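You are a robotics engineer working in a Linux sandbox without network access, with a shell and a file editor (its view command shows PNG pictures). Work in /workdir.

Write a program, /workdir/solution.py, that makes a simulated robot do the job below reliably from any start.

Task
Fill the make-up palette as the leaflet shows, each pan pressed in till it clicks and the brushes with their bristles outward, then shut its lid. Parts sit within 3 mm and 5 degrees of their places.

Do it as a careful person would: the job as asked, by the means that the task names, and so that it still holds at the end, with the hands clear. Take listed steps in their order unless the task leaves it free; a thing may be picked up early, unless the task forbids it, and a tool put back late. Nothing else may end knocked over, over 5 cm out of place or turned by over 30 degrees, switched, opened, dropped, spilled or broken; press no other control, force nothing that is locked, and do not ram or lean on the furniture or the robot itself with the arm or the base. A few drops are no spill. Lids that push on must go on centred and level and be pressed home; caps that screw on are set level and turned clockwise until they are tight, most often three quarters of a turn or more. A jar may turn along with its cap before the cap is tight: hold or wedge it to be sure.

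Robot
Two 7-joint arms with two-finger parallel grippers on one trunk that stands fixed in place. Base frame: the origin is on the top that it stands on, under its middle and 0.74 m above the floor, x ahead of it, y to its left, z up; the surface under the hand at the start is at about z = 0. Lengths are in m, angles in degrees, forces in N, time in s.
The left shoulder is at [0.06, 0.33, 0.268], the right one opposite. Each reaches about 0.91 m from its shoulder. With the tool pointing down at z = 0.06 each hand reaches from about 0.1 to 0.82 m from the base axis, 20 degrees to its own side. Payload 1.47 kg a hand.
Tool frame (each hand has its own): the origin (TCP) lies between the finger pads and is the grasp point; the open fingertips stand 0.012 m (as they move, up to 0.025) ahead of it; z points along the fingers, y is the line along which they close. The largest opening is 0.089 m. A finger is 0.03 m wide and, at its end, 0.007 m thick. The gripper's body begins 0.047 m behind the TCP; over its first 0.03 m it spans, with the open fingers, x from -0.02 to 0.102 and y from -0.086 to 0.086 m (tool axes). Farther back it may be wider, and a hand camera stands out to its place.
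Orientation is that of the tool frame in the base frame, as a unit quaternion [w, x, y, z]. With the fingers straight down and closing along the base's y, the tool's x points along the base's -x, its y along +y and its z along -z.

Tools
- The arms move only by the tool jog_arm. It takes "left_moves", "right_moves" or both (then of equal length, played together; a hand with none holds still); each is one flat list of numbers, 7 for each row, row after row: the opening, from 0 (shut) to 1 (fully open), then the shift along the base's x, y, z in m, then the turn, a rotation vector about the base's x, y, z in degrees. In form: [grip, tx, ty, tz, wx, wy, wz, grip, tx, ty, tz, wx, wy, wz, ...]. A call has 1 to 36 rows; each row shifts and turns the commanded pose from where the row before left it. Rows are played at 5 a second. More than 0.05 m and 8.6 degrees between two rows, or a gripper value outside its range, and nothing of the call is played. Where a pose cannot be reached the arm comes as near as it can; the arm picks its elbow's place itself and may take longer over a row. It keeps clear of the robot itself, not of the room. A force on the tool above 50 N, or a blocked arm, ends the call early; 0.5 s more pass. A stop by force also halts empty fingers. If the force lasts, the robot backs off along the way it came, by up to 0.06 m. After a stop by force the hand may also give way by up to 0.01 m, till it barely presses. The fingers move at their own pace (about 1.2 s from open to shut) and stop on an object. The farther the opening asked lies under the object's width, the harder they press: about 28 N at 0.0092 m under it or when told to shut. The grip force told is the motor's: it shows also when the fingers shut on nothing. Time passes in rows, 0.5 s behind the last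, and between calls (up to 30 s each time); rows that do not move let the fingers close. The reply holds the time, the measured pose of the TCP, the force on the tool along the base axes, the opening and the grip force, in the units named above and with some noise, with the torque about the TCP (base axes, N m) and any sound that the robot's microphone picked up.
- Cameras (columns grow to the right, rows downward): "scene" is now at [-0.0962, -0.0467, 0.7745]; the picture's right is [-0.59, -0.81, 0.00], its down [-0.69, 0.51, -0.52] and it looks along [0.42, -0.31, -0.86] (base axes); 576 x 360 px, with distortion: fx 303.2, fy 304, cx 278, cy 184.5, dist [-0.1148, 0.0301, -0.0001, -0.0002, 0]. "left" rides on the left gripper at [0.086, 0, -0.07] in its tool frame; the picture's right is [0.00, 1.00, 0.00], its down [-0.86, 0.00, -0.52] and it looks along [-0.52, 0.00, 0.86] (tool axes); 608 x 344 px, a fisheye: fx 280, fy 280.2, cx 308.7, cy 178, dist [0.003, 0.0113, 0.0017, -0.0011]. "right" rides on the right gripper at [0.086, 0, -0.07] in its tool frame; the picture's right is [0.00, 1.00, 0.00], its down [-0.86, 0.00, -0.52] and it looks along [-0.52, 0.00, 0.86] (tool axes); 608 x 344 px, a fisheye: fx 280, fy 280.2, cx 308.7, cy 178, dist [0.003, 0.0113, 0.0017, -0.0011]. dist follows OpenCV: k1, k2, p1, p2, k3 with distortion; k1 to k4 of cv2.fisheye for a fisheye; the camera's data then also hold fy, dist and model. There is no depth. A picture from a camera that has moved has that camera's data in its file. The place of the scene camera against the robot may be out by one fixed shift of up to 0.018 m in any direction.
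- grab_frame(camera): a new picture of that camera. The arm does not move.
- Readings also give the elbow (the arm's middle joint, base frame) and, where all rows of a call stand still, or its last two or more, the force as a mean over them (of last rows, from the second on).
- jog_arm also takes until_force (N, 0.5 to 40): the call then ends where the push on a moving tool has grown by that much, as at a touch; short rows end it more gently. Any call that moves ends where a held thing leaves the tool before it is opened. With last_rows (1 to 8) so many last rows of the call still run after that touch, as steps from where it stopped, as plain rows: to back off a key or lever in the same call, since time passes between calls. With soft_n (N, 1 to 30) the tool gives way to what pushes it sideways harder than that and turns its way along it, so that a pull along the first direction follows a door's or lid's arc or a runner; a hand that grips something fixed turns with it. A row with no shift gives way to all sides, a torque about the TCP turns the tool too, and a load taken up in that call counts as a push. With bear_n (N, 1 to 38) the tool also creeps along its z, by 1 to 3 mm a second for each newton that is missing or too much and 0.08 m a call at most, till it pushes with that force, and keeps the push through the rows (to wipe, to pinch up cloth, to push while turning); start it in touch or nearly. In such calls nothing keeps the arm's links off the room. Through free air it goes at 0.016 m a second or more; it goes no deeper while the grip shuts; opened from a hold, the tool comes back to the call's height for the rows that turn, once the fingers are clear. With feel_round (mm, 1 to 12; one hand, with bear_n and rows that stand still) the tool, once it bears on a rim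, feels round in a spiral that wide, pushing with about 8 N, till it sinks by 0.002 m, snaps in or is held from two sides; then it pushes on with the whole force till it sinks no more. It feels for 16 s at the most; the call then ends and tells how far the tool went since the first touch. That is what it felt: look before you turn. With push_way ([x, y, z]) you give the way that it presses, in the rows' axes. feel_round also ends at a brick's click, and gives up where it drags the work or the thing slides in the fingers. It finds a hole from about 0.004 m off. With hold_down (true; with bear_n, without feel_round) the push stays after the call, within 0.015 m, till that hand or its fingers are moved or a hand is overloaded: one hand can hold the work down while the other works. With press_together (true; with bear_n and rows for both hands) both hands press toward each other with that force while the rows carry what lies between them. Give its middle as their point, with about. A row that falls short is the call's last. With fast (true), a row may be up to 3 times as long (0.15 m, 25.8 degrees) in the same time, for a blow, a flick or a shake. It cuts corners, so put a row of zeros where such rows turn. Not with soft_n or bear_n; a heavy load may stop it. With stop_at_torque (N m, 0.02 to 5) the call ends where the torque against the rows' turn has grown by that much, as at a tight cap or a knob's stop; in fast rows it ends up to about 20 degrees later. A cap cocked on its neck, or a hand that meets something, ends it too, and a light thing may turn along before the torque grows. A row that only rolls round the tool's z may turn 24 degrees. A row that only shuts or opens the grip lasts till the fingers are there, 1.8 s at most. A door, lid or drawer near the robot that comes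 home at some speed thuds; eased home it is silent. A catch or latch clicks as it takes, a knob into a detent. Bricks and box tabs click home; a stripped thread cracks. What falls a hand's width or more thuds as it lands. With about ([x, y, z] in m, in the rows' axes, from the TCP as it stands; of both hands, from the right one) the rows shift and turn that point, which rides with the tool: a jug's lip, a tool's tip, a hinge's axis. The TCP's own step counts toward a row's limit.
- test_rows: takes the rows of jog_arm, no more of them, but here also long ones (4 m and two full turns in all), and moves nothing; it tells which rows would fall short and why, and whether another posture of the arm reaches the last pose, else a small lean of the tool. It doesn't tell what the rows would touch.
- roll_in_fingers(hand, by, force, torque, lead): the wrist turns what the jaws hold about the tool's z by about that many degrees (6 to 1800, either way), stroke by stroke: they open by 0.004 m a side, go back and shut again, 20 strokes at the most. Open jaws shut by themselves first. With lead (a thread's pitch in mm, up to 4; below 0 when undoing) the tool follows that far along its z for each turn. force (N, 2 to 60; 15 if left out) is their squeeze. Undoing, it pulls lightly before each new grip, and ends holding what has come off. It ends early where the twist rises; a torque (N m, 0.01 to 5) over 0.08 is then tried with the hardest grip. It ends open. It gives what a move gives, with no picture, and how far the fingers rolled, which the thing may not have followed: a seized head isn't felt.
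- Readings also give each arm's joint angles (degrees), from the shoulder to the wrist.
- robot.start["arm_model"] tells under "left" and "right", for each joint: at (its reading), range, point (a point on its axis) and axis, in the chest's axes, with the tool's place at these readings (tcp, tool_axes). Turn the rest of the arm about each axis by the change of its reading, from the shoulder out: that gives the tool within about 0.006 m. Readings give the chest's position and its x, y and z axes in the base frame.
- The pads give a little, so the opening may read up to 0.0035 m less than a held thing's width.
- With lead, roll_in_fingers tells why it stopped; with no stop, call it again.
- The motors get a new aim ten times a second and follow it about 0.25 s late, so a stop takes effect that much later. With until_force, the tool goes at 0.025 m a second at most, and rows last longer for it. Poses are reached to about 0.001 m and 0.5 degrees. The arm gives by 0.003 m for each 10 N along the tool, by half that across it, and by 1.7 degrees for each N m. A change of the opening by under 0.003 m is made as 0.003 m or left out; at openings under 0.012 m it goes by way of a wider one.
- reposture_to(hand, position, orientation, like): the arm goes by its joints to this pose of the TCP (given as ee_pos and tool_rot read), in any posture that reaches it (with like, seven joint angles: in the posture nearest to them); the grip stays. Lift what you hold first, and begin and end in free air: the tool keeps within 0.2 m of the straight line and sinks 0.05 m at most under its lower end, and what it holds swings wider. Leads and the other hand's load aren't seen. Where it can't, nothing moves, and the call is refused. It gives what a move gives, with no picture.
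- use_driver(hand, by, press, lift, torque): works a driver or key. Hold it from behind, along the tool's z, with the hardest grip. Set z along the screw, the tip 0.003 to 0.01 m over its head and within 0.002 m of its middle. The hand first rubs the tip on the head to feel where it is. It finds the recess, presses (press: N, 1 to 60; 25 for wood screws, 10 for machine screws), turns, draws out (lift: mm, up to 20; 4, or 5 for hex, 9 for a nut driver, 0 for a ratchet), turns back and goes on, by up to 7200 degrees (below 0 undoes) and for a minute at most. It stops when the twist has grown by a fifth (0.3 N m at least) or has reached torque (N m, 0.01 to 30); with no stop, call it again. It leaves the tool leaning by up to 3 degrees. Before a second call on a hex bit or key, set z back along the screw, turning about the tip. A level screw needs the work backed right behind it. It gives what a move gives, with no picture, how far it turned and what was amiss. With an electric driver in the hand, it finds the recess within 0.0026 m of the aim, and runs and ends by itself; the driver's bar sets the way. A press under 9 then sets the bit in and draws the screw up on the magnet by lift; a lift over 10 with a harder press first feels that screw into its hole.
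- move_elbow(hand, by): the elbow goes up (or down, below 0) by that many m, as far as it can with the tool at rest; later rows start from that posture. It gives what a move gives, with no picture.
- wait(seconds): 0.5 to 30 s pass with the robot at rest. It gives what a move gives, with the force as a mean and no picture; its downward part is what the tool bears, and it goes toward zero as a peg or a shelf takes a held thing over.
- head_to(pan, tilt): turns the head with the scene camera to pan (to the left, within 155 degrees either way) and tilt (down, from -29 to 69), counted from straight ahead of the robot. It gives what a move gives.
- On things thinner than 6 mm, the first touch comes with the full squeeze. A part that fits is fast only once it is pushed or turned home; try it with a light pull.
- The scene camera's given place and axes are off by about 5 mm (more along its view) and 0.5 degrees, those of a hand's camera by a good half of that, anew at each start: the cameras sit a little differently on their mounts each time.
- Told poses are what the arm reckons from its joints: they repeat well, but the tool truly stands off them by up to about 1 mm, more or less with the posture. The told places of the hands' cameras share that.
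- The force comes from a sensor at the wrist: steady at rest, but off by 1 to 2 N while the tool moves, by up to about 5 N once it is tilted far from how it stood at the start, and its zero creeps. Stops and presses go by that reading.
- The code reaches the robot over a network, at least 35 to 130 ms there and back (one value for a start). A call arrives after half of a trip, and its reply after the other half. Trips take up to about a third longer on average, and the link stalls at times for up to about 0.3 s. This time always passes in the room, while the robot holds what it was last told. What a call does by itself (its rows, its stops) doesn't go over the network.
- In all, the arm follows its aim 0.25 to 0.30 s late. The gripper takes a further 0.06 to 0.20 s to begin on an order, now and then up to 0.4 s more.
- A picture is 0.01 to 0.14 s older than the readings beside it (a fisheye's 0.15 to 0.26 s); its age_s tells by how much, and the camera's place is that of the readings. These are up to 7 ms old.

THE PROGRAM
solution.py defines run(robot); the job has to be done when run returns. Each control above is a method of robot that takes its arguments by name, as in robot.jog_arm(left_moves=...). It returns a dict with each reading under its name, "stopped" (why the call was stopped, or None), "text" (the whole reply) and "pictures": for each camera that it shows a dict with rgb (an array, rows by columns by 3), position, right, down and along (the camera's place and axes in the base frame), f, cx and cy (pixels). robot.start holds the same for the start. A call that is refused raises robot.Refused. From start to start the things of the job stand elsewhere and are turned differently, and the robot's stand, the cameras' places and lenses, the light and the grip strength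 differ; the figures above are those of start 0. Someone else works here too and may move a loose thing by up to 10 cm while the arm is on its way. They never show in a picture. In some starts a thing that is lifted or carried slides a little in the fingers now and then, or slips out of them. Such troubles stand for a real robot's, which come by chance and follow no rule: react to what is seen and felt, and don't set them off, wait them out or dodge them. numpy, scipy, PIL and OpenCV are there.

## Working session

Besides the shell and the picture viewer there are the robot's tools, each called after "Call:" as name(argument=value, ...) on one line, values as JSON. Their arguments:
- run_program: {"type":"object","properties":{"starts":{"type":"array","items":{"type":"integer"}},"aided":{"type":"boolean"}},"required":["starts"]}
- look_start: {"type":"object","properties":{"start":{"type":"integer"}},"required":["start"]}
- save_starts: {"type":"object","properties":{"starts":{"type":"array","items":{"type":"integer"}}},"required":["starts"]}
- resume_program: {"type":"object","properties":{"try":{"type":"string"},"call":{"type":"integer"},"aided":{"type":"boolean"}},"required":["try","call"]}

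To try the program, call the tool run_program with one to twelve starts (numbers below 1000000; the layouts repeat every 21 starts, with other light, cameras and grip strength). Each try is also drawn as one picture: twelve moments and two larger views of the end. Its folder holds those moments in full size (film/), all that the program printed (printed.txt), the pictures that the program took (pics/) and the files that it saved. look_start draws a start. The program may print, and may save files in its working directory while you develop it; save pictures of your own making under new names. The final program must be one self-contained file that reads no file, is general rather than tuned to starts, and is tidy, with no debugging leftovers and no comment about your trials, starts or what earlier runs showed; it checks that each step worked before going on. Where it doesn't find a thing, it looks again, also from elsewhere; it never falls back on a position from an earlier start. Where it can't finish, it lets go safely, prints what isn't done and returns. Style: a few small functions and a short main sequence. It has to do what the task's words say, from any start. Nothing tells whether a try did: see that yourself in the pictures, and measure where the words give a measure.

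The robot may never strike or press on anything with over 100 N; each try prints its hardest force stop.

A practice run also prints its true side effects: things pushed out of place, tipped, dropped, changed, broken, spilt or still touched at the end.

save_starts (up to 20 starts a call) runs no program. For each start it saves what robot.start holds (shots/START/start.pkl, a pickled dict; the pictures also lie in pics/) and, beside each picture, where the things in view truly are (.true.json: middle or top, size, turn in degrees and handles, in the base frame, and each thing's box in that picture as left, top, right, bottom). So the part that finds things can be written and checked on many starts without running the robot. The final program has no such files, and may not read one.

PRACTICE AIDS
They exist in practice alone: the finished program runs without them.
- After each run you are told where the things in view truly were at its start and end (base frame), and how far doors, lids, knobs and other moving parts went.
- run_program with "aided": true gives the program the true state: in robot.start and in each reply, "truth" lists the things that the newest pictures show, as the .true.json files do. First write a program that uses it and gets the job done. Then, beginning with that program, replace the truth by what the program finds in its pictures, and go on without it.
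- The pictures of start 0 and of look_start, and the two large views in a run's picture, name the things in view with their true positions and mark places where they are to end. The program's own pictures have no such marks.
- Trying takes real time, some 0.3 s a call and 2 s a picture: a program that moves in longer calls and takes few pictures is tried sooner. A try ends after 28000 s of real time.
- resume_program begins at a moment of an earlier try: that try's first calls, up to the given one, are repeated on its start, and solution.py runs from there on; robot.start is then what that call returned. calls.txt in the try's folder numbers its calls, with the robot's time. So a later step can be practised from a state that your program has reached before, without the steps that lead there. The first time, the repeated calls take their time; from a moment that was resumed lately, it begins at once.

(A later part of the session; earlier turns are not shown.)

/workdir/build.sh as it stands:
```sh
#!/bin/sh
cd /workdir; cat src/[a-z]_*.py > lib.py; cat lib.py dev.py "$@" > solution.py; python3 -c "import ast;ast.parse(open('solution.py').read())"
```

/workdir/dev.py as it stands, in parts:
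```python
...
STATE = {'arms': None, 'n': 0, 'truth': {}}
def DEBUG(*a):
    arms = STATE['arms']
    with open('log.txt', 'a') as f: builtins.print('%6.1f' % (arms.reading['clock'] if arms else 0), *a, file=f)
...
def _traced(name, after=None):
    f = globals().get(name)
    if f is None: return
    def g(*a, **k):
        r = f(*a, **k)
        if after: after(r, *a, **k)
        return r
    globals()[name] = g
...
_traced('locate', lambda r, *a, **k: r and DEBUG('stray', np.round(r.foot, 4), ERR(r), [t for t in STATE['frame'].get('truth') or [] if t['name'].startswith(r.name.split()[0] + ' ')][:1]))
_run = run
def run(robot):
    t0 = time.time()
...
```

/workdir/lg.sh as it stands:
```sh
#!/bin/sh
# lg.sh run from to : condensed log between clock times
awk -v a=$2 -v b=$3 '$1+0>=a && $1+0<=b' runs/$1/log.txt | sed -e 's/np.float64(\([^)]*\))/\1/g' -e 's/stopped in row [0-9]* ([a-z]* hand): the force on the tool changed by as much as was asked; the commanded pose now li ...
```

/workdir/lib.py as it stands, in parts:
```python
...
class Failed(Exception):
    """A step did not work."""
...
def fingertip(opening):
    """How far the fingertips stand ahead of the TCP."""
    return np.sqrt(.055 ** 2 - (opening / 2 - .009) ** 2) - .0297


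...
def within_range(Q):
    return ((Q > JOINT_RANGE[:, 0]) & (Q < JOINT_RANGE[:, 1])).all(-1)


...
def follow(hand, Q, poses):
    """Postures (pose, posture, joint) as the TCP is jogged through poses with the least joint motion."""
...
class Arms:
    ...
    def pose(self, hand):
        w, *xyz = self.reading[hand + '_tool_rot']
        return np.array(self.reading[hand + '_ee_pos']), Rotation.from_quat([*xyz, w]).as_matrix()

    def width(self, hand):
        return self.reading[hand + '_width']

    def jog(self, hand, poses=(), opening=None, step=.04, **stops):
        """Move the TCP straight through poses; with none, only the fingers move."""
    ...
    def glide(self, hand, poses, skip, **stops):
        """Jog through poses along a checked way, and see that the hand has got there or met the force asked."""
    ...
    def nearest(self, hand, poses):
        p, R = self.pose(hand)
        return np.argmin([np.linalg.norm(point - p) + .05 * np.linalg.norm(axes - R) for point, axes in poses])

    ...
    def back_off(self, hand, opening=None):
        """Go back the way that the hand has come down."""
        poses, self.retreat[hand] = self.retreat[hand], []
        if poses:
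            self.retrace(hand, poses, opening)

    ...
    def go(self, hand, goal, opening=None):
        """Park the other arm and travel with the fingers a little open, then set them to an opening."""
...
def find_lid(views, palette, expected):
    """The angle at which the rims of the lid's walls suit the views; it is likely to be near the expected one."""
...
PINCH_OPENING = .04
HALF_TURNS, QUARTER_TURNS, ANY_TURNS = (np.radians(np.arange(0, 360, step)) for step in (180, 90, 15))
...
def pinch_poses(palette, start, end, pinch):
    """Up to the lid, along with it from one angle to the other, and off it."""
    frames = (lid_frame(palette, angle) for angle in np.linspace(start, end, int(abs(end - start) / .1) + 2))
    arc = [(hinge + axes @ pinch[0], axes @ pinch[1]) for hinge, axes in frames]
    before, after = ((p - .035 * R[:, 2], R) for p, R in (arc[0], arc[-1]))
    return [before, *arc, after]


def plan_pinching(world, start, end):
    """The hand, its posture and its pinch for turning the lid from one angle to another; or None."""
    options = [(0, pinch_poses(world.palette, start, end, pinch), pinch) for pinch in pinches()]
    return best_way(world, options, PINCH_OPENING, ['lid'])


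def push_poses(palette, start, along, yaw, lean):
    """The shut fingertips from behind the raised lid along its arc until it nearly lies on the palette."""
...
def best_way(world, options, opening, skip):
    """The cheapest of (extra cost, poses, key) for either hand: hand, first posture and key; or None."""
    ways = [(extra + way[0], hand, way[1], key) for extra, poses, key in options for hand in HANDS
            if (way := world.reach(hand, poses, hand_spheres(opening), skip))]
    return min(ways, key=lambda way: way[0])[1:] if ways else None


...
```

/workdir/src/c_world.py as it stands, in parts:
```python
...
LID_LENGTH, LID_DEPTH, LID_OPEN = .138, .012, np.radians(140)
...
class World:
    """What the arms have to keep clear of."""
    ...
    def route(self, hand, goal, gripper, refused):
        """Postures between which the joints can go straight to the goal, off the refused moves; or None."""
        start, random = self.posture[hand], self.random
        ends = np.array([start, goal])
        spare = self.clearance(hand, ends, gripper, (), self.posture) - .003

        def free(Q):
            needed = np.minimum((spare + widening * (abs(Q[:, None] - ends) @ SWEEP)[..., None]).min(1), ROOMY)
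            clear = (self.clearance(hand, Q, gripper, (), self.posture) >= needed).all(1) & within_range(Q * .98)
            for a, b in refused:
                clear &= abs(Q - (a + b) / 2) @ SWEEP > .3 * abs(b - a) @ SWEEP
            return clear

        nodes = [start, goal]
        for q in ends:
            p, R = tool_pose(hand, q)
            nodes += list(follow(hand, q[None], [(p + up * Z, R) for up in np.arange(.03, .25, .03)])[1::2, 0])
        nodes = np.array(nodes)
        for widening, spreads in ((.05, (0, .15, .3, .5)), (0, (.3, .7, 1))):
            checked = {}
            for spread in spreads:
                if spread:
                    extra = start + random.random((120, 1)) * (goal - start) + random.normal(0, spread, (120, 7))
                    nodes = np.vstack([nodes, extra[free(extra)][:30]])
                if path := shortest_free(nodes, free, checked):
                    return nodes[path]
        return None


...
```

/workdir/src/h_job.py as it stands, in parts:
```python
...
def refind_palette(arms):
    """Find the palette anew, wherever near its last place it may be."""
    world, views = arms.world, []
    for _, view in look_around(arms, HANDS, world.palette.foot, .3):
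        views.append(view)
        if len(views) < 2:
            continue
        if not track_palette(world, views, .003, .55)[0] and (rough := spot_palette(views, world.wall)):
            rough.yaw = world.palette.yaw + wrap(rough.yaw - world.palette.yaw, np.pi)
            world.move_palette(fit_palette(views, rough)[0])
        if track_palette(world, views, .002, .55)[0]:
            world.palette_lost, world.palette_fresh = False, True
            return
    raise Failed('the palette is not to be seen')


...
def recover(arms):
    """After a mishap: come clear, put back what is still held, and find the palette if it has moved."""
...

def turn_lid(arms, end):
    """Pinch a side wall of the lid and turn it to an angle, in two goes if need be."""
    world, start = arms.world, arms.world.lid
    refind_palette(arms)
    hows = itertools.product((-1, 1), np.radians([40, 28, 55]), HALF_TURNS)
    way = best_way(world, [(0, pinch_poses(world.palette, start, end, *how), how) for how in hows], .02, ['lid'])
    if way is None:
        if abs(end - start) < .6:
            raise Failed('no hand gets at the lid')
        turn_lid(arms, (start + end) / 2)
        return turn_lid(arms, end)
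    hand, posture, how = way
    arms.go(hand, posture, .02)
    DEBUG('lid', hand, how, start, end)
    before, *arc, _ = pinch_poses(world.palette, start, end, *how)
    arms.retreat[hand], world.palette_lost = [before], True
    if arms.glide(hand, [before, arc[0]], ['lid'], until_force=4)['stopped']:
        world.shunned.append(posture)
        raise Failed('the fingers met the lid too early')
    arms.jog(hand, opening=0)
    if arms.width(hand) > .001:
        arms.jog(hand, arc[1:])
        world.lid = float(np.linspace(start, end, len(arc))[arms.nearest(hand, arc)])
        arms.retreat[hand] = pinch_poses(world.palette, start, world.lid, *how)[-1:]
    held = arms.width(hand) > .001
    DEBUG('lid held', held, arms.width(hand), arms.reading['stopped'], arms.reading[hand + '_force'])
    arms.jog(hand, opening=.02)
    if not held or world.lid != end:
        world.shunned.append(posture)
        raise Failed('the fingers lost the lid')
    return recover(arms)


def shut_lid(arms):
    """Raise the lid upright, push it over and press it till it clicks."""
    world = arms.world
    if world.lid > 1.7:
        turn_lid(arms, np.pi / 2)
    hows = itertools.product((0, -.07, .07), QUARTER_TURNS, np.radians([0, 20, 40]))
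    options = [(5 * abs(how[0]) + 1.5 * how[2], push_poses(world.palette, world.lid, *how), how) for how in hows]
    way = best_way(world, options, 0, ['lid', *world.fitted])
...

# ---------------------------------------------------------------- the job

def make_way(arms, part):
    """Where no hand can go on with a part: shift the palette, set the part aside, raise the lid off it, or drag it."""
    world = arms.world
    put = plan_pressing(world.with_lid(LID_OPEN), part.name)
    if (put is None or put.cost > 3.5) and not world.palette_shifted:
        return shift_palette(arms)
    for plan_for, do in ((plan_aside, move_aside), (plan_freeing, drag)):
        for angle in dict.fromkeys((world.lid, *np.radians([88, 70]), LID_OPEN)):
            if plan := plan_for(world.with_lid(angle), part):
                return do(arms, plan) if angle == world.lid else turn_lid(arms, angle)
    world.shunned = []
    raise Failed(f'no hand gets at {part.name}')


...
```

```bash
cd /workdir && python3 - <<'E'
p='/workdir/src/h_job.py'; s=open(p).read()
a=s.index('def turn_lid('); b=s.index('# ---------------------------------------------------------------- the job')
s=s[:a]+'''def turn_lid(arms, end):
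    """Pinch the lid and turn it to an angle, in two goes if need be, and see that it stands there."""
    world = arms.world
    if not world.palette_fresh:
        refind_palette(arms)
    start, way = world.lid, plan_pinching(world, world.lid, end)
    if way is None:
        if abs(end - start) < .5:
            raise Failed('no hand gets at the lid')
        turn_lid(arms, (start + end) / 2)
        return turn_lid(arms, end)
    hand, posture, pinch = way
    arms.go(hand, posture, PINCH_OPENING)
    DEBUG('lid', hand, 'edge' if abs(pinch[0][0]) < .1 else 'side', round(np.degrees(start)), round(np.degrees(end)))
    before, *arc, _ = pinch_poses(world.palette, start, end, pinch)
    arms.retreat[hand], world.palette_lost = [before], True
    if not arms.glide(hand, [before, arc[0]], ['lid'], until_force=4)['stopped']:
        arms.jog(hand, opening=0)
    if .001 < arms.width(hand) < LID_DEPTH + .004:
        arms.jog(hand, arc[1:])
        world.lid = float(np.linspace(start, end, len(arc))[arms.nearest(hand, arc)])
        arms.retreat[hand] = pinch_poses(world.palette, start, world.lid, pinch)[-1:]
    DEBUG('lid held', arms.width(hand), arms.reading['stopped'], arms.reading[hand + '_force'])
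    arms.jog(hand, opening=PINCH_OPENING)
    recover(arms)
    if abs(world.lid - end) > min(.15, abs(end - start) / 2):
        world.shunned.append(posture)
        raise Failed('the lid has not followed the fingers')


def shut_lid(arms):
    """Raise the lid upright, push it over and press it till it clicks."""
    world = arms.world
    if world.lid > 1.75:
        turn_lid(arms, np.pi / 2)
    hows = itertools.product((0, -.07, .07), QUARTER_TURNS, np.radians([0, 20, 40]))
    options = [(5 * abs(how[0]) + 1.5 * how[2], push_poses(world.palette, world.lid, *how), how) for how in hows]
    way = best_way(world, options, 0, ['lid', *world.fitted])
    if way is None:
        raise Failed('no hand gets behind the lid')
    hand, posture, how = way
    arms.go(hand, posture, 0)
    poses, sounds = push_poses(world.palette, world.lid, *how), arms.sounds
    p, R = poses[-1]
    reply = arms.glide(hand, poses, ['lid', *world.fitted])
    arms.retreat[hand] = [(p + .06 * Z, R)]
    DEBUG('push', hand, how, reply.get('heard'), reply['stopped'], reply[hand + '_force'])
    arms.jog(hand, [(p - .03 * Z, R)], step=.003, until_force=15)
    DEBUG('shut', arms.reading.get('heard'), (arms.pose(hand)[0] + fingertip(0) * R[:, 2]).round(4))
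    arms.back_off(hand, opening=.03)
    world.palette_lost = arms.sounds == sounds
    if world.palette_lost:
        raise Failed('the lid did not click')
    world.lid = 0


'''+s[b:]
s=s.replace('''    """Find the palette anew, wherever near its last place it may be."""''','''    """Find the palette anew, wherever near its last place it may be, and how its lid stands."""''')
s=s.replace('''            world.palette_lost, world.palette_fresh = False, True
            return
''','''            world.lid = find_lid(views, world.palette, world.lid)
            world.palette_lost, world.palette_fresh = False, True
            return
''')
s=s.replace('''    for plan_for, do in ((plan_aside, move_aside), (plan_freeing, drag)):
        for angle in dict.fromkeys((world.lid, *np.radians([88, 70]), LID_OPEN)):
''','''    others = [angle for angle in (*np.radians([86, 72, 60]), LID_OPEN) if abs(angle - world.lid) > .1]
    for plan_for, do in ((plan_aside, move_aside), (plan_freeing, drag)):
        for angle in (world.lid, *others):
''')
open(p,'w').write(s)
p='/workdir/src/c_world.py'; s=open(p).read()
s=s.replace('''            nodes += list(follow(hand, q[None], [(p + up * Z, R) for up in np.arange(.03, .25, .03)])[1::2, 0])
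''','''            raised = follow(hand, q[None], [(p + up * Z, R) for up in np.arange(.03, .25, .03)])[1::2, 0]
            nodes += list(raised[within_range(raised)])
''')
open(p,'w').write(s)
p='/workdir/dev.py'; s=open(p).read()
s=s.replace("_run = run\n","""_traced('find_lid', lambda r, *a, **k: DEBUG('lid is', round(np.degrees(r)), [t.get('now') for t in STATE['frame'].get('truth') or [] if t['name'].endswith('lid')]))
_clear = World.clearance
def _clearance(self, hand, Q, *a, **k):
    if len(Q) > 350: DEBUG('note big', len(Q), traceback.extract_stack(limit=3)[0].name)
    return _clear(self, hand, Q, *a, **k)
World.clearance = _clearance
_run = run
""")
open(p,'w').write(s)
E
./build.sh; (python3 t40.py 0 1 2 3 4 5 6 7 8 9 > o1.txt &  python3 t40.py 10 11 12 13 14 15 16 17 18 19 > o2.txt; wait); cat o1.txt o2.txt
```

```text
0 T35/15 copp[aside R-29/315 n10 c2.9]R0/180 n12 c0.6; plum[aside L-29/300 n8 c1.8]R0/180 n13 c0.8; frosR45/180 n17 c4.3
1 T121/84 plumR45/180 n22 c4.1; fros[drag fro left 55 [0.   0.05]]L45/90 n15 c3.7; moss[aside R45/330 n32 c3.3]R0/0 n7 c0.4; lago[aside L65/270 n13 c4.3]L0/180 n18 c0.4; popp[aside L-29/150 n17 c1.8]L0/180 n17 c0.4; whit[aside R14/0 n46 c2.0]R0/180 n13 c1.0
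2 T40/19 copp[aside L-29/180 n20 c1.8]R0/0 n13 c0.3; coco[aside R55/330 n8 c3.0]R0/0 n13 c1.0
3 T24/9 peta[aside R55/285 n40 c3.5]R0/180 n20 c1.4; mossR45/180 n15 c4.0
4 T38/12 plumR45/0 n19 c4.1; peta[lid 86][aside R0/180 n22 c0.7][lid 140]R0/0 n7 c0.5; lagoR14/0 n22 c3.9; pink[lid 86][aside L0/180 n16 c1.2][lid 140]L0/0 n28 c2.0
5 T29/20 cham[aside R55/225 n8 c3.9]R0/0 n15 c1.0; plum[aside R-29/135 n27 c2.6]R0/0 n9 c0.6
6 T24/5 whit[lid 86][aside L45/180 n28 c2.8][lid 140]L14/180 n13 c1.4
7 T16/4 whit[aside R0/0 n28 c6.2]R0/0 n8 c1.6
8 T100/39 cham[lid 86][aside L0/270 n14 c0.9][lid 140]R0/0 n9 c0.5; giltR45/0 n12 c4.8; copp[aside R65/195 n7 c4.8]L0/180 n19 c1.6; plum[aside R-29/300 n20 c2.6]L0/180 n13 c0.3; fros[lid 86][aside R-29/0 n26 c2.1][lid 140]R0/180 n7 c0.7; moss[aside R65/45 n33 c4.1]L0/180 n12 c1.1; lago[aside L14/270 n16 c4.2]L0/180 n9 c0.9; navyL45/180 n11 c4.1; pink[lid 72][aside L0/0 n16 c0.2][lid 140]R0/0 n26 c1.2
9 T69/23 cham[lid 86][aside R55/14 n39 c4.7][lid 140]R0/90 n14 c0.5; copp[aside R-29/0 n20 c2.2]R0/180 n14 c0.5; peta[lid 86][aside R-29/270 n30 c2.3][lid 140]L0/0 n15 c0.8; fros[lid 86][aside R0/270 n34 c0.4][lid 140]R0/180 n10 c0.4; lago[lid 86][aside R65/165 n56 c5.0][lid 140]R0/0 n17 c0.6; whit[lid 86][drag whi right 29 [ 0.04 -0.03]][aside R29/0 n33 c2.1][lid 140]R0/0 n9 c1.2
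10 T77/39 peta[lid 86][aside R29/29 n31 c2.4][lid 140]R0/180 n16 c1.7; moss[drag mos right 45 [0.05 0.  ]]R45/180 n16 c4.4; whit[aside R0/0 n31 c3.5]L0/180 n19 c1.6
11 T32/11 gilt[lid 86][aside R-14/90 n28 c1.1][lid 140]R0/0 n11 c1.3; coco[lid 86][aside R0/90 n29 c1.1][lid 140]R0/0 n12 c1.0; lago[aside R-14/29 n14 c1.7]R0/180 n7 c1.1; navy[aside R45/239 n38 c4.0]R0/180 n14 c0.3; whit[aside R14/180 n40 c2.6]R0/180 n15 c0.7
12 T22/14 coppR45/180 n11 c3.8; peta[aside R65/90 n15 c3.9]R0/180 n9 c0.9
13 T29/18 lago[aside R55/300 n20 c3.5]R14/180 n12 c1.6
14 T21/12 lago[lid 86][aside R-14/270 n22 c1.4][lid 140]R0/0 n11 c1.3; pink[lid 72][aside R29/180 n8 c1.7][lid 140]R0/180 n17 c0.3; whit[drag whi right 45 [0.04 0.02]]L0/180 n8 c1.7
15 T35/19 gilt[lid 86][aside L45/270 n9 c2.6][lid 140]R0/0 n11 c0.5; plum[aside R45/45 n14 c3.1]R0/0 n18 c0.9
16 T43/30 petaR45/210 n46 c4.0; moss[aside R65/300 n31 c3.6]R0/0 n11 c1.3; navy[aside L-29/150 n14 c3.2]L0/180 n7 c1.2
17 T35/12 fros[lid 86][aside R29/270 n38 c2.7][lid 140]L-14/270 n6 c1.5; slat[drag pal right 0 [ 0.03 -0.01]]L45/180 n13 c4.0; pinkR-14/0 n13 c4.1
18 T42/14 lago[aside R55/14 n11 c3.9]R14/180 n12 c1.5
19 T38/22 copp[aside R55/150 n28 c3.5]R0/0 n9 c0.4; lago[aside L55/195 n9 c3.3]R14/180 n13 c1.8
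```

Call:
run_program(starts=[8,10,4,6,11,15], aided=true)

```text
start 8: the program ran to its end; ended at 1105 s after 599 calls; force stops 0; side effects: none; picture: runs/034_start8/film.png
truly, at the start (base frame, m): make-up palette middle [0.207, -0.149, 0.007], turned -87.0 degrees; pink eye brush middle [0.323, -0.051, 0.005], turned -87.0 degrees; white eye brush middle [0.312, -0.418, 0.005], turned -116.0 degrees; champagne eye shadow pan middle [0.383, -0.199, 0.006], turned 153.0 degrees; gilt eye shadow pan middle [0.099, 0.017, 0.006], turned 172.0 degrees; copper eye shadow pan middle [0.143, -0.409, 0.006], turned 159.0 degrees; cocoa eye shadow pan middle [0.239, 0.093, 0.006], turned -19.0 degrees; plum eye shadow pan middle [0.069, 0.23, 0.006], turned 147.0 degrees; frost eye shadow pan middle [0.328, -0.281, 0.006], turned 143.0 degrees; slate eye shadow pan middle [0.087, -0.183, 0.006], turned 156.0 degrees; moss eye shadow pan middle [0.133, -0.483, 0.006], turned -8.0 degrees; lagoon eye shadow pan middle [-0.021, -0.189, 0.006], turned 154.0 degrees; navy eye shadow pan middle [0.092, -0.041, 0.006], turned -69.0 degrees; petal blush pan middle [0.462, -0.377, 0.006], turned -54.0 degrees; poppy blush pan middle [0.076, 0.151, 0.006], turned 151.0 degrees; leaflet middle [0.555, -0.054, 0.133], turned -88.0 degrees
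truly, at the end (base frame, m): make-up palette middle [0.218, -0.146, 0.007], turned -84.0 degrees; pink eye brush middle [0.211, -0.089, 0.013], turned 97.0 degrees; white eye brush middle [0.223, -0.202, 0.013], turned -84.0 degrees; champagne eye shadow pan middle [0.247, -0.044, 0.014], turned -174.0 degrees; gilt eye shadow pan middle [0.251, -0.08, 0.014], turned -84.0 degrees; copper eye shadow pan middle [0.255, -0.115, 0.014], turned -174.0 degrees; cocoa eye shadow pan middle [0.258, -0.15, 0.014], turned -84.0 degrees; plum eye shadow pan middle [0.262, -0.186, 0.014], turned 6.0 degrees; frost eye shadow pan middle [0.167, -0.053, 0.014], turned -174.0 degrees; slate eye shadow pan middle [0.171, -0.088, 0.014], turned 7.0 degrees; moss eye shadow pan middle [0.175, -0.124, 0.014], turned 96.0 degrees; lagoon eye shadow pan middle [0.179, -0.159, 0.014], turned 6.0 degrees; navy eye shadow pan middle [0.183, -0.194, 0.014], turned 7.0 degrees; petal blush pan middle [0.267, -0.232, 0.014], turned -149.0 degrees; poppy blush pan middle [0.188, -0.241, 0.014], turned 127.0 degrees; grey tier bar middle [0.205, 0.6, 0.009], turned -90.0 degrees
truly, parts that move: make-up palette lid turns from 0 (shut) to 140 (open) degrees: 140 at the start, -0 to 140 on the way, -0 at the end
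1 mishaps; The palette is filled and shut.
real 1964 cpu 137 MB 296 clock 1104.6 pics 95

start 10: the program ran to its end; ended at 900 s after 490 calls; force stops 0; side effects: none; picture: runs/034_start10/film.png
truly, at the start (base frame, m): make-up palette middle [0.235, -0.159, 0.007], turned -87.0 degrees; pink eye brush middle [0.126, 0.04, 0.005], turned 178.0 degrees; white eye brush middle [0.257, -0.458, 0.005], turned -44.0 degrees; champagne eye shadow pan middle [0.262, -0.364, 0.006], turned 133.0 degrees; gilt eye shadow pan middle [0.134, 0.109, 0.006], turned 130.0 degrees; copper eye shadow pan middle [0.369, -0.367, 0.006], turned 132.0 degrees; cocoa eye shadow pan middle [0.221, 0.096, 0.006], turned 176.0 degrees; plum eye shadow pan middle [0.309, 0.018, 0.006], turned 83.0 degrees; frost eye shadow pan middle [0.188, -0.375, 0.006], turned -88.0 degrees; slate eye shadow pan middle [0.339, 0.102, 0.006], turned 70.0 degrees; lagoon eye shadow pan middle [0.084, -0.09, 0.006], turned -70.0 degrees; navy eye shadow pan middle [0.431, 0.185, 0.006], turned 8.0 degrees; petal blush pan middle [0.365, -0.266, 0.006], turned -90.0 degrees; poppy blush pan middle [0.002, -0.108, 0.006], turned -45.0 degrees; leaflet middle [0.544, -0.174, 0.133], turned -96.0 degrees; make-up palette lid middle [0.365, -0.153, 0.052], turned to 140.0 degrees (shut 0.0, open 140.0)
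truly, at the end (base frame, m): make-up palette middle [0.233, -0.158, 0.007], turned -86.0 degrees; pink eye brush middle [0.126, 0.04, 0.005], turned 178.0 degrees; white eye brush middle [0.257, -0.458, 0.005], turned -44.0 degrees; champagne eye shadow pan middle [0.266, -0.058, 0.014], turned -175.0 degrees; gilt eye shadow pan middle [0.268, -0.093, 0.014], turned 94.0 degrees; copper eye shadow pan middle [0.271, -0.128, 0.014], turned -176.0 degrees; cocoa eye shadow pan middle [0.273, -0.164, 0.014], turned 94.0 degrees; plum eye shadow pan middle [0.276, -0.199, 0.014], turned 94.0 degrees; frost eye shadow pan middle [0.186, -0.063, 0.014], turned 4.0 degrees; slate eye shadow pan middle [0.189, -0.099, 0.014], turned 4.0 degrees; moss eye shadow pan middle [0.083, -0.443, 0.006], turned 173.0 degrees; lagoon eye shadow pan middle [0.084, -0.09, 0.006], turned -70.0 degrees; navy eye shadow pan middle [0.431, 0.185, 0.006], turned 8.0 degrees; petal blush pan middle [0.279, -0.246, 0.014], turned -22.0 degrees; poppy blush pan middle [0.002, -0.108, 0.006], turned -45.0 degrees; make-up palette lid middle [0.363, -0.149, 0.052], turned to 140.0 degrees (shut 0.0, open 140.0)
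truly, parts that move: make-up palette lid turns from 0 (shut) to 140 (open) degrees: 140 at the start, 87.7 to 140 on the way, 140 at the end
'] > 1900 or sum('nowhere' in p or 'no hand gets' in p for p in P) > 1: raise RuntimeError('dev abort')
                                                                                                                                            ^^^^^^^^^^^^^^^^^^^^^^^^^^^^^^^
RuntimeError: dev abort

6 mishaps; no hand gets at moss
real 1517 cpu 167 MB 296 clock 900.1 pics 90

start 4: the program ran to its end; ended at 980 s after 539 calls; force stops 0; side effects: none; picture: runs/034_start4/film.png
truly, at the start (base frame, m): make-up palette middle [0.26, -0.377, 0.007], turned -85.0 degrees; pink eye brush middle [0.424, -0.273, 0.005], turned -109.0 degrees; white eye brush middle [0.437, -0.588, 0.005], turned 53.0 degrees; champagne eye shadow pan middle [0.129, -0.604, 0.006], turned 16.0 degrees; gilt eye shadow pan middle [0.218, -0.067, 0.006], turned 85.0 degrees; copper eye shadow pan middle [0.27, -0.571, 0.006], turned 175.0 degrees; cocoa eye shadow pan middle [0.155, -0.078, 0.006], turned -91.0 degrees; plum eye shadow pan middle [-0.011, -0.228, 0.006], turned 47.0 degrees; frost eye shadow pan middle [0.238, -0.64, 0.006], turned 121.0 degrees; slate eye shadow pan middle [0.314, -0.122, 0.006], turned -59.0 degrees; moss eye shadow pan middle [0.142, -0.455, 0.006], turned -179.0 degrees; lagoon eye shadow pan middle [0.498, -0.668, 0.006], turned -148.0 degrees; navy eye shadow pan middle [0.201, -0.135, 0.006], turned 30.0 degrees; petal blush pan middle [0.425, -0.432, 0.006], turned 112.0 degrees; poppy blush pan middle [0.053, -0.088, 0.006], turned -79.0 degrees; header card middle [0.401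, 0.075, 0.104], turned -90.0 degrees
truly, at the end (base frame, m): make-up palette middle [0.25, -0.361, 0.007], turned -91.0 degrees; pink eye brush middle [0.25, -0.304, 0.013], turned 89.0 degrees; white eye brush middle [0.248, -0.419, 0.013], turned -91.0 degrees; champagne eye shadow pan middle [0.291, -0.264, 0.014], turned 89.0 degrees; gilt eye shadow pan middle [0.29, -0.299, 0.014], turned 89.0 degrees; copper eye shadow pan middle [0.29, -0.335, 0.014], turned 179.0 degrees; cocoa eye shadow pan middle [0.29, -0.37, 0.014], turned -91.0 degrees; plum eye shadow pan middle [0.289, -0.406, 0.014], turned -91.0 degrees; frost eye shadow pan middle [0.211, -0.263, 0.014], turned 179.0 degrees; slate eye shadow pan middle [0.21, -0.298, 0.014], turned -91.0 degrees; moss eye shadow pan middle [0.21, -0.334, 0.014], turned -91.0 degrees; lagoon eye shadow pan middle [0.21, -0.369, 0.014], turned -1.0 degrees; navy eye shadow pan middle [0.209, -0.405, 0.014], turned -91.0 degrees; petal blush pan middle [0.289, -0.453, 0.014], turned 112.0 degrees; poppy blush pan middle [0.209, -0.452, 0.014], turned -170.0 degrees; lipstick rack middle [0.299, 0.608, 0.008], turned -90.0 degrees
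truly, parts that move: make-up palette lid turns from 0 (shut) to 140 (open) degrees: 140 at the start, 0 to 140 on the way, -0 at the end
1 mishaps; The palette is filled and shut.
real 1687 cpu 90 MB 286 clock 980.2 pics 87

start 6: the program ran to its end; ended at 1049 s after 593 calls; force stops 0; side effects: none; picture: runs/034_start6/film.png
truly, at the start (base frame, m): make-up palette middle [0.282, -0.297, 0.007], turned -92.0 degrees; pink eye brush middle [0.173, -0.017, 0.005], turned 162.0 degrees; white eye brush middle [0.398, -0.385, 0.005], turned -114.0 degrees; champagne eye shadow pan middle [0.418, -0.57, 0.006], turned 25.0 degrees; gilt eye shadow pan middle [0.358, -0.134, 0.006], turned -135.0 degrees; copper eye shadow pan middle [0.406, -0.48, 0.006], turned 50.0 degrees; cocoa eye shadow pan middle [0.16, -0.123, 0.006], turned -126.0 degrees; plum eye shadow pan middle [0.117, -0.191, 0.006], turned -47.0 degrees; frost eye shadow pan middle [0.21, -0.524, 0.006], turned 70.0 degrees; slate eye shadow pan middle [0.312, 0.003, 0.006], turned 12.0 degrees; moss eye shadow pan middle [0.123, -0.46, 0.006], turned -22.0 degrees; lagoon eye shadow pan middle [0.216, -0.606, 0.006], turned -126.0 degrees; navy eye shadow pan middle [0.411, -0.004, 0.006], turned 128.0 degrees; petal blush pan middle [0.049, -0.484, 0.006], turned -132.0 degrees; poppy blush pan middle [0.329, -0.058, 0.006], turned 109.0 degrees; header card middle [0.401, 0.175, 0.104], turned -90.0 degrees
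truly, at the end (base frame, m): make-up palette middle [0.27, -0.304, 0.007], turned -92.0 degrees; pink eye brush middle [0.272, -0.248, 0.013], turned 88.0 degrees; white eye brush middle [0.268, -0.36, 0.013], turned -92.0 degrees; champagne eye shadow pan middle [0.314, -0.208, 0.014], turned 88.0 degrees; gilt eye shadow pan middle [0.312, -0.243, 0.014], turned 178.0 degrees; copper eye shadow pan middle [0.311, -0.279, 0.014], turned 88.0 degrees; cocoa eye shadow pan middle [0.31, -0.314, 0.014], turned 178.0 degrees; plum eye shadow pan middle [0.309, -0.35, 0.014], turned -92.0 degrees; frost eye shadow pan middle [0.234, -0.205, 0.014], turned 178.0 degrees; slate eye shadow pan middle [0.232, -0.241, 0.014], turned -2.0 degrees; moss eye shadow pan middle [0.231, -0.276, 0.014], turned 88.0 degrees; lagoon eye shadow pan middle [0.23, -0.311, 0.014], turned -92.0 degrees; navy eye shadow pan middle [0.229, -0.347, 0.014], turned -2.0 degrees; petal blush pan middle [0.307, -0.397, 0.014], turned -43.0 degrees; poppy blush pan middle [0.227, -0.394, 0.014], turned 109.0 degrees; violet tester lipstick middle [0.221, 0.656, 0.043], turned -90.0 degrees
truly, parts that move: make-up palette lid turns from 0 (shut) to 140 (open) degrees: 140 at the start, -0 to 140 on the way, -0 at the end
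3 mishaps; The palette is filled and shut.
real 1782 cpu 77 MB 296 clock 1048.7 pics 92

start 11: the program ran to its end; ended at 1333 s after 640 calls; force stops 0; side effects: none; picture: runs/034_start11/film.png
truly, at the start (base frame, m): make-up palette middle [0.296, -0.185, 0.007], turned 12.0 degrees; pink eye brush middle [0.177, 0.043, 0.005], turned 6.0 degrees; white eye brush middle [0.056, -0.143, 0.005], turned -88.0 degrees; champagne eye shadow pan middle [0.375, -0.364, 0.006], turned 166.0 degrees; gilt eye shadow pan middle [0.333, -0.049, 0.006], turned -134.0 degrees; copper eye shadow pan middle [0.279, -0.421, 0.006], turned -33.0 degrees; cocoa eye shadow pan middle [0.192, -0.054, 0.006], turned 159.0 degrees; plum eye shadow pan middle [0.411, 0.005, 0.006], turned -156.0 degrees; frost eye shadow pan middle [0.191, -0.426, 0.006], turned 111.0 degrees; slate eye shadow pan middle [0.197, 0.103, 0.006], turned -119.0 degrees; moss eye shadow pan middle [0.262, -0.51, 0.006], turned 0.0 degrees; lagoon eye shadow pan middle [0.418, -0.525, 0.006], turned -112.0 degrees; navy eye shadow pan middle [0.118, -0.03, 0.006], turned -168.0 degrees; petal blush pan middle [0.318, -0.487, 0.006], turned 12.0 degrees; poppy blush pan middle [0.28, 0.062, 0.006], turned -165.0 degrees; leaflet middle [0.567, -0.23, 0.133], turned -94.0 degrees
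truly, at the end (base frame, m): make-up palette middle [0.304, -0.187, 0.007], turned 11.0 degrees; pink eye brush middle [0.247, -0.199, 0.013], turned -169.0 degrees; white eye brush middle [0.361, -0.177, 0.013], turned 11.0 degrees; champagne eye shadow pan middle [0.2, -0.167, 0.014], turned -79.0 degrees; gilt eye shadow pan middle [0.235, -0.16, 0.014], turned -79.0 degrees; copper eye shadow pan middle [0.27, -0.153, 0.014], turned 11.0 degrees; cocoa eye shadow pan middle [0.305, -0.147, 0.014], turned 101.0 degrees; plum eye shadow pan middle [0.34, -0.14, 0.014], turned 11.0 degrees; frost eye shadow pan middle [0.215, -0.245, 0.014], turned -169.0 degrees; slate eye shadow pan middle [0.25, -0.238, 0.014], turned -79.0 degrees; moss eye shadow pan middle [0.285, -0.232, 0.014], turned -79.0 degrees; lagoon eye shadow pan middle [0.32, -0.225, 0.014], turned -169.0 degrees; navy eye shadow pan middle [0.355, -0.218, 0.014], turned -169.0 degrees; petal blush pan middle [0.386, -0.131, 0.014], turned 146.0 degrees; poppy blush pan middle [0.401, -0.21, 0.014], turned -124.0 degrees; lipstick stand plinth middle [0.381, 0.547, 0.01], turned -90.0 degrees
truly, parts that move: make-up palette lid turns from 0 (shut) to 140 (open) degrees: 140 at the start, -0 to 140 on the way, -0 at the end
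9 mishaps; The palette is filled and shut.
real 2427 cpu 362 MB 298 clock 1333.1 pics 101

start 15: the program ran to its end; ended at 952 s after 519 calls; force stops 0; side effects: none; picture: runs/034_start15/film.png
truly, at the start (base frame, m): make-up palette middle [0.285, -0.089, 0.007], turned -103.0 degrees; pink eye brush middle [0.225, 0.122, 0.005], turned -106.0 degrees; white eye brush middle [0.352, -0.307, 0.005], turned -74.0 degrees; champagne eye shadow pan middle [0.225, -0.275, 0.006], turned 168.0 degrees; gilt eye shadow pan middle [0.426, -0.009, 0.006], turned 158.0 degrees; copper eye shadow pan middle [0.433, -0.304, 0.006], turned 163.0 degrees; cocoa eye shadow pan middle [0.071, 0.101, 0.006], turned 111.0 degrees; plum eye shadow pan middle [0.113, 0.244, 0.006], turned -116.0 degrees; frost eye shadow pan middle [0.443, -0.376, 0.006], turned -63.0 degrees; slate eye shadow pan middle [0.168, 0.1, 0.006], turned -61.0 degrees; moss eye shadow pan middle [0.26, -0.368, 0.006], turned 77.0 degrees; lagoon eye shadow pan middle [0.293, -0.285, 0.006], turned 101.0 degrees; navy eye shadow pan middle [0.332, 0.104, 0.006], turned 108.0 degrees; petal blush pan middle [0.135, -0.238, 0.006], turned 17.0 degrees; poppy blush pan middle [0.502, 0.139, 0.006], turned -56.0 degrees; make-up palette lid middle [0.412, -0.118, 0.052], turned to 140.0 degrees (shut 0.0, open 140.0)
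truly, at the end (base frame, m): make-up palette middle [0.286, -0.091, 0.007], turned -100.0 degrees; pink eye brush middle [0.295, -0.034, 0.013], turned 80.0 degrees; white eye brush middle [0.275, -0.146, 0.013], turned -100.0 degrees; champagne eye shadow pan middle [0.343, -0.002, 0.014], turned -100.0 degrees; gilt eye shadow pan middle [0.336, -0.037, 0.014], turned 80.0 degrees; copper eye shadow pan middle [0.33, -0.072, 0.014], turned -10.0 degrees; cocoa eye shadow pan middle [0.324, -0.107, 0.014], turned 80.0 degrees; plum eye shadow pan middle [0.317, -0.142, 0.014], turned 170.0 degrees; frost eye shadow pan middle [0.264, 0.012, 0.014], turned 80.0 degrees; slate eye shadow pan middle [0.258, -0.023, 0.014], turned -10.0 degrees; moss eye shadow pan middle [0.251, -0.058, 0.014], turned -100.0 degrees; lagoon eye shadow pan middle [0.245, -0.093, 0.014], turned 170.0 degrees; navy eye shadow pan middle [0.239, -0.128, 0.014], turned 80.0 degrees; petal blush pan middle [0.309, -0.188, 0.014], turned 52.0 degrees; poppy blush pan middle [0.23, -0.174, 0.014], turned -81.0 degrees; lipstick stand plinth middle [0.381, 0.647, 0.01], turned -90.0 degrees
truly, parts that move: make-up palette lid turns from 0 (shut) to 140 (open) degrees: 140 at the start, -0 to 140 on the way, -0 at the end
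1 mishaps; The palette is filled and shut.
real 1560 cpu 93 MB 296 clock 951.9 pics 81
```

```bash
cd /workdir; for r in 10 11; do echo == $r; python3 sm.py 034_start$r -q | cut -c1-420; done;  for r in 8 4 6 15; do echo == $r; python3 sm.py 034_start$r -q | grep '!\|lid' | cut -c1-330; done
```

```text
== 10
119 champagne R15 90 1.7 t3.4 note rub 1.2 3.6 p-1.0/1
157 gilt R0 0 0.3 t3.2 note rub 1.3 3.0 p-0.6/1
189 copper R0 180 0.5 t4.3 note rub 0.9 4.5 p-0.5/1
254 plum R0 180 1.6 !fingers did not get hold of plum T0 note found plum square err [-0.7 0.6 0. ] 0.5
297 plum L0 180 0.5 t3.5 note rub 1.6 2.1 p-0.3/1
376 petal None None note aside petal right 30 2.4 [0.24 0.09 0. ] !petal slipped out T0 note found petal round err [-0.9 -1.1 0. ] 0.0
455 petal L0 180 0.5 t3.5 note rub 1.4 2.1 p-0.1/1
489 frost R45 180 3.3 t2.7 note rub 1.1 4.7 p-1.3/1
537 slate R0 180 1.7 !slate is not where it was T0 note found slate square err [-0.2 0.6 0. ] 0.2
566 slate L0 180 0.6 t3.4 note rub 1.4 2.5 p-0.2/1
604 moss None None note drag moss right [0.05 0. 0. ] [-0.82 0.01 -0.57] !right noway
642 moss None None note drag moss right [0.05 0. 0. ] [-0.82 0.01 -0.57] P(-2.9 -0.5 0.0 0.72) X !right noway !moss is nowhere to be seen P(-2.9 -1.1 0.1 0.57) T0 note found moss square flipped err [ 97.1 377.6 0. ] 
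900 moss None None !no hand gets at moss
== 11
120 champagne R15 0 1.5 t3.3 note rub 0.9 1.0 p-0.7/1
198 gilt None None note aside gilt right -15 0.8 [ 0.34 -0.34 0. ]
248 gilt R0 180 1.4 t3.2 note rub 0.6 1.7 p-0.3/1
277 copper R0 180 1.1 t4.0 note rub 1.3 2.3 p-0.2/1
345 cocoa None None note aside cocoa right 0 1.1 [ 0.3 -0.34 0. ]
393 cocoa R0 180 1.0 t3.2 note rub 1.2 2.4 p-0.1/1
492 frost R30 90 2.3 t3.8 note rub 1.5 5.0 p-0.8/1
530 slate L0 180 1.1 t3.3 note rub 0.9 1.7 p-0.9/1
614 lagoon None None note aside lagoon right -15 1.9 [ 0.3 -0.34 0. ]
665 navy None None note aside navy right 55 3.6 [0.18 0.12 0. ] !right arm fell short
704 navy None None note aside navy right 55 3.3 [ 0.3 -0.34 0. ] X !right noway
730 navy None None note aside navy right 45 5.1 [0.52 0.16 0. ] X !right noway
768 navy None None note aside navy right 55 6.4 [0.18 0.12 0. ] X !right noway
803 navy None None note aside navy right 55 6.2 [ 0.3 -0.34 0. ] X !right noway
844 navy None None note aside navy right 45 6.5 [0.18 0.12 0. ] X !right noway
877 navy None None note aside navy right 55 6.6 [ 0.3 -0.34 0. ] X !right noway
917 navy None None note aside navy right 55 7.0 [0.18 0.12 0. ] !right noway
989 navy None None note aside navy right -15 2.0 [ 0.3 -0.34 0. ]
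1044 navy R0 180 1.3 P(-2.1 0.3 -0.4 0.44) t1.6 p0.0/1
1102 pink brush L0 180 1.2 P(-2.3 4.4 -0.1 0.21) !pink brush does not meet its well lid is 140 [137.5]
1207 white brush None None note aside white brush right 15 3.9 [ 0.36 -0.38 0. ]
1250 white brush R0 180 0.5 t1.1 p0.5/0 lid is 140 [137.9] lid right side 140 90 lid held 0.00 None [-2.0 -0.7 0.6] lid is 91 [91.2] shut click [ 0.30 -0.22 0.02] !The palette is filled and shut.
== 8
471 petal R15 150 1.9 !way of right arm is not clear
1008 white brush R15 180 2.1 t4.7 note rub 0.8 0.7 p-0.6/0 lid is 140 [140.0] lid right side 140 90 lid held 0.00 None [-0.3 0.8 -2.3] lid is 91 [90.8] shut click [ 0.17 -0.14 0.02] !The palette is filled and shut.
== 4
143 gilt R0 0 1.6 !fingers did not get hold of gilt T0 note found gilt square err [0. 0.3 0. ] -2.1
487 slate L45 180 3.5 t2.8 note rub 1.2 2.3 p-2.5/1 P(-1.2 -5.6 -0.1 0.33) lid is 140 [140.0]
865 white brush R15 0 2.6 t0.4 p-0.6/0 lid is 140 [140.0] lid right side 140 90 lid held 0.00 None [0.4 -0.2 -1.7] lid is 91 [90.6] shut None [ 0.20 -0.28 0.02] !The palette is filled and shut.
== 6
251 plum L-15 0 1.8 t3.1 note rub 3.1 3.9 t3.4 note rub 3.1 4.0 !plum does not meet its well lid is 140 [140.0]
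536 navy L15 180 1.8 t6.1 note rub 3.2 2.4 t6.1 note rub 2.8 2.6 !navy does not meet its well s(-0.5 -2.1) lid is 140 [140.0]
613 navy L15 180 3.6 s(-0.7 -2.3) t6.6 note rub 3.3 2.3 t6.1 note rub 2.9 3.0 !navy does not meet its well lid is 140 [140.0]
922 white brush L0 180 1.2 P(-0.9 -1.6 0.3 0.42) t2.7 note rub 0.6 2.2 p0.2/0 lid is 140 [140.0] lid left side 140 90 lid held 0.00 None [1.9 -0.2 -2.3] lid is 90 [90.5] shut click [ 0.23 -0.23 0.02] !The palette is filled and shut.
== 15
277 gilt R0 180 0.5 !fingers did not get hold of gilt T0 note found gilt square err [ 0.4 -0.5 0. ] -0.5
851 white brush R0 180 1.0 t2.4 note rub 0.2 1.6 p-0.6/0 P(-1.8 0.6 0.1 0.35) lid is 140 [140.0] lid right side 140 90 lid held 0.00 None [0.6 0.4 -0.5] lid is 92 [91.5] shut click [ 0.24 -0.08 0.02] !The palette is filled and shut.
```

```bash
cd /workdir && ./lg.sh 034_start10 604 720 260 | head -80
```

```text
 604.6 look 65 press_home left
 604.6 palette [ 0.2324 -0.1579 0.0004] 274.16 err [-0.6 0.1 0.4] 0.2 all 0.80 share 0.79
 604.6 plan moss None None
 604.6 note drag moss right [0.05 0. 0. ] [-0.82 0.01 -0.57]
 637.5 hop left [-3, -7, -4, 62, 0, 69, 12] [0.496 0.281 0.27 ] dev 1 T 32.9 True w 0.0301 
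 640.4 hop left [60, -20, 0, 75, 0, 95, 12] [0.24 0.641 0.422] dev 1 T 2.9 True w 0.0301 
 642.6 jog right 0 0.018 {} p [0.3111, -0.3301, 0.8968] off F [0.6, -1.4, -1.1] w 0.0178 
 642.6 PRINT the right arm found no way
 642.6 plan moss None None
 642.6 note drag moss right [0.05 0. 0. ] [-0.82 0.01 -0.57]
 674.9 hop right [30, -16, -15, 105, 6, 80, 151] [ 0.491 -0.212 0.669] dev 3 T 32.3 True w 0.0178 
 677.2 hop right [62, -12, -30, 70, 11, 69, 161] [ 0.444 -0.055 0.363] dev 1 T 2.3 True w 0.0178 
 679.1 hop right [89, -5, -78, 40, 0, 75, 171] [ 0.311 -0.265 0.109] dev 7 T 1.9 True w 0.0178 
 680.8 hop right [75, 28, -94, 15, 3, 68, 146] [ 0.094 -0.446 0.066] dev 3 T 1.7 True w 0.0178 
 682.8 jog right 0 0 {} p [0.0937, -0.4465, 0.0661] off F [-0.2, 0.3, 0.4] w 0.0 
 683.6 jog right 1 None {} p [0.0772, -0.4452, 0.0539] off [-0.2 0.6 -0.3] F [-0.8, 0.4, 0.4] w 0.0 
 686.5 jog right 3 None {'step': 0.002, uf: 3} p [0.0776, -0.4458, 0.0376] off [0.2 0. 4.6] F [-0.5, 0.0, 1.2] w 0.0 {'stopped': "FSTOP", 'stopped in row 12 (right hand)': "the force on the tool changed by as much as was asked; the commanded pose now lies on t
 691.0 jog right 2 None {'step': 0.003} p [0.1269, -0.4459, 0.0344] off [-0.5 -0.1 -0.2] F [-0.6, 0.4, 0.2] w 0.0 
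 692.0 jog right 2 None {} p [0.1439, -0.4457, 0.065] off [0.1 0.4 0.9] F [-0.4, 0.4, 0.1] w 0.0 
 693.3 jog right 0 0.018 {} p [0.1437, -0.4456, 0.0649] off F [-0.5, 0.4, 0.1] w 0.0178 
 695.1 hop right [51, 4, -47, 35, -1, 68, 160] [ 0.292 -0.324 0.065] dev 1 T 1.8 True w 0.0178 
 697.0 hop right [-6, -38, 6, 21, -17, 86, 145] [ 0.21 -0.409 0.179] dev 1 T 1.9 True w 0.0178 
 698.1 hop right [-1, -46, -2, 15, -17, 87, 153] [ 0.183 -0.405 0.163] dev 0 T 1.1 True w 0.0178 
 699.3 jog right 0 0.0 {} p [0.1824, -0.4043, 0.1635] off F [-0.3, 0.1, 0.4] w 0.0 
 700.5 look 66 aim right
 700.5 palette [ 2.317e-01 -1.579e-01 -1.000e-04] 274.32 err [-1.3 0.1 -0.1] 0.3 all 0.97 share 0.97
 705.6 jog right 0 0.018 {} p [0.1824, -0.4043, 0.1635] off F [-0.1, 0.1, 0.4] w 0.0178 
 707.1 hop right [-8, -19, 2, 36, 1, 55, 144] [ 0.413 -0.366 0.184] dev 0 T 1.5 True w 0.0178 
 708.4 jog right 0 0.0 {} p [0.4128, -0.3662, 0.1839] off F [0.0, 0.1, 0.4] w 0.0 
 709.5 look 67 aim right
 711.0 jog right 0 0.018 {} p [0.4128, -0.3662, 0.1839] off F [0.0, 0.2, 0.2] w 0.0178 
 714.2 hop right [-6, -37, 6, 18, -2, 41, 21] [ 0.383 -0.348 0.18 ] dev 0 T 3.2 True w 0.0178 
 715.5 jog right 0 0.0 {} p [0.3834, -0.3481, 0.1798] off F [0.2, 0.0, 0.2] w 0.0 
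 716.6 look 68 aim right
 718.0 jog right 0 0.018 {} p [0.3834, -0.3481, 0.1797] off F [0.2, -0.2, 0.2] w 0.0178 
```

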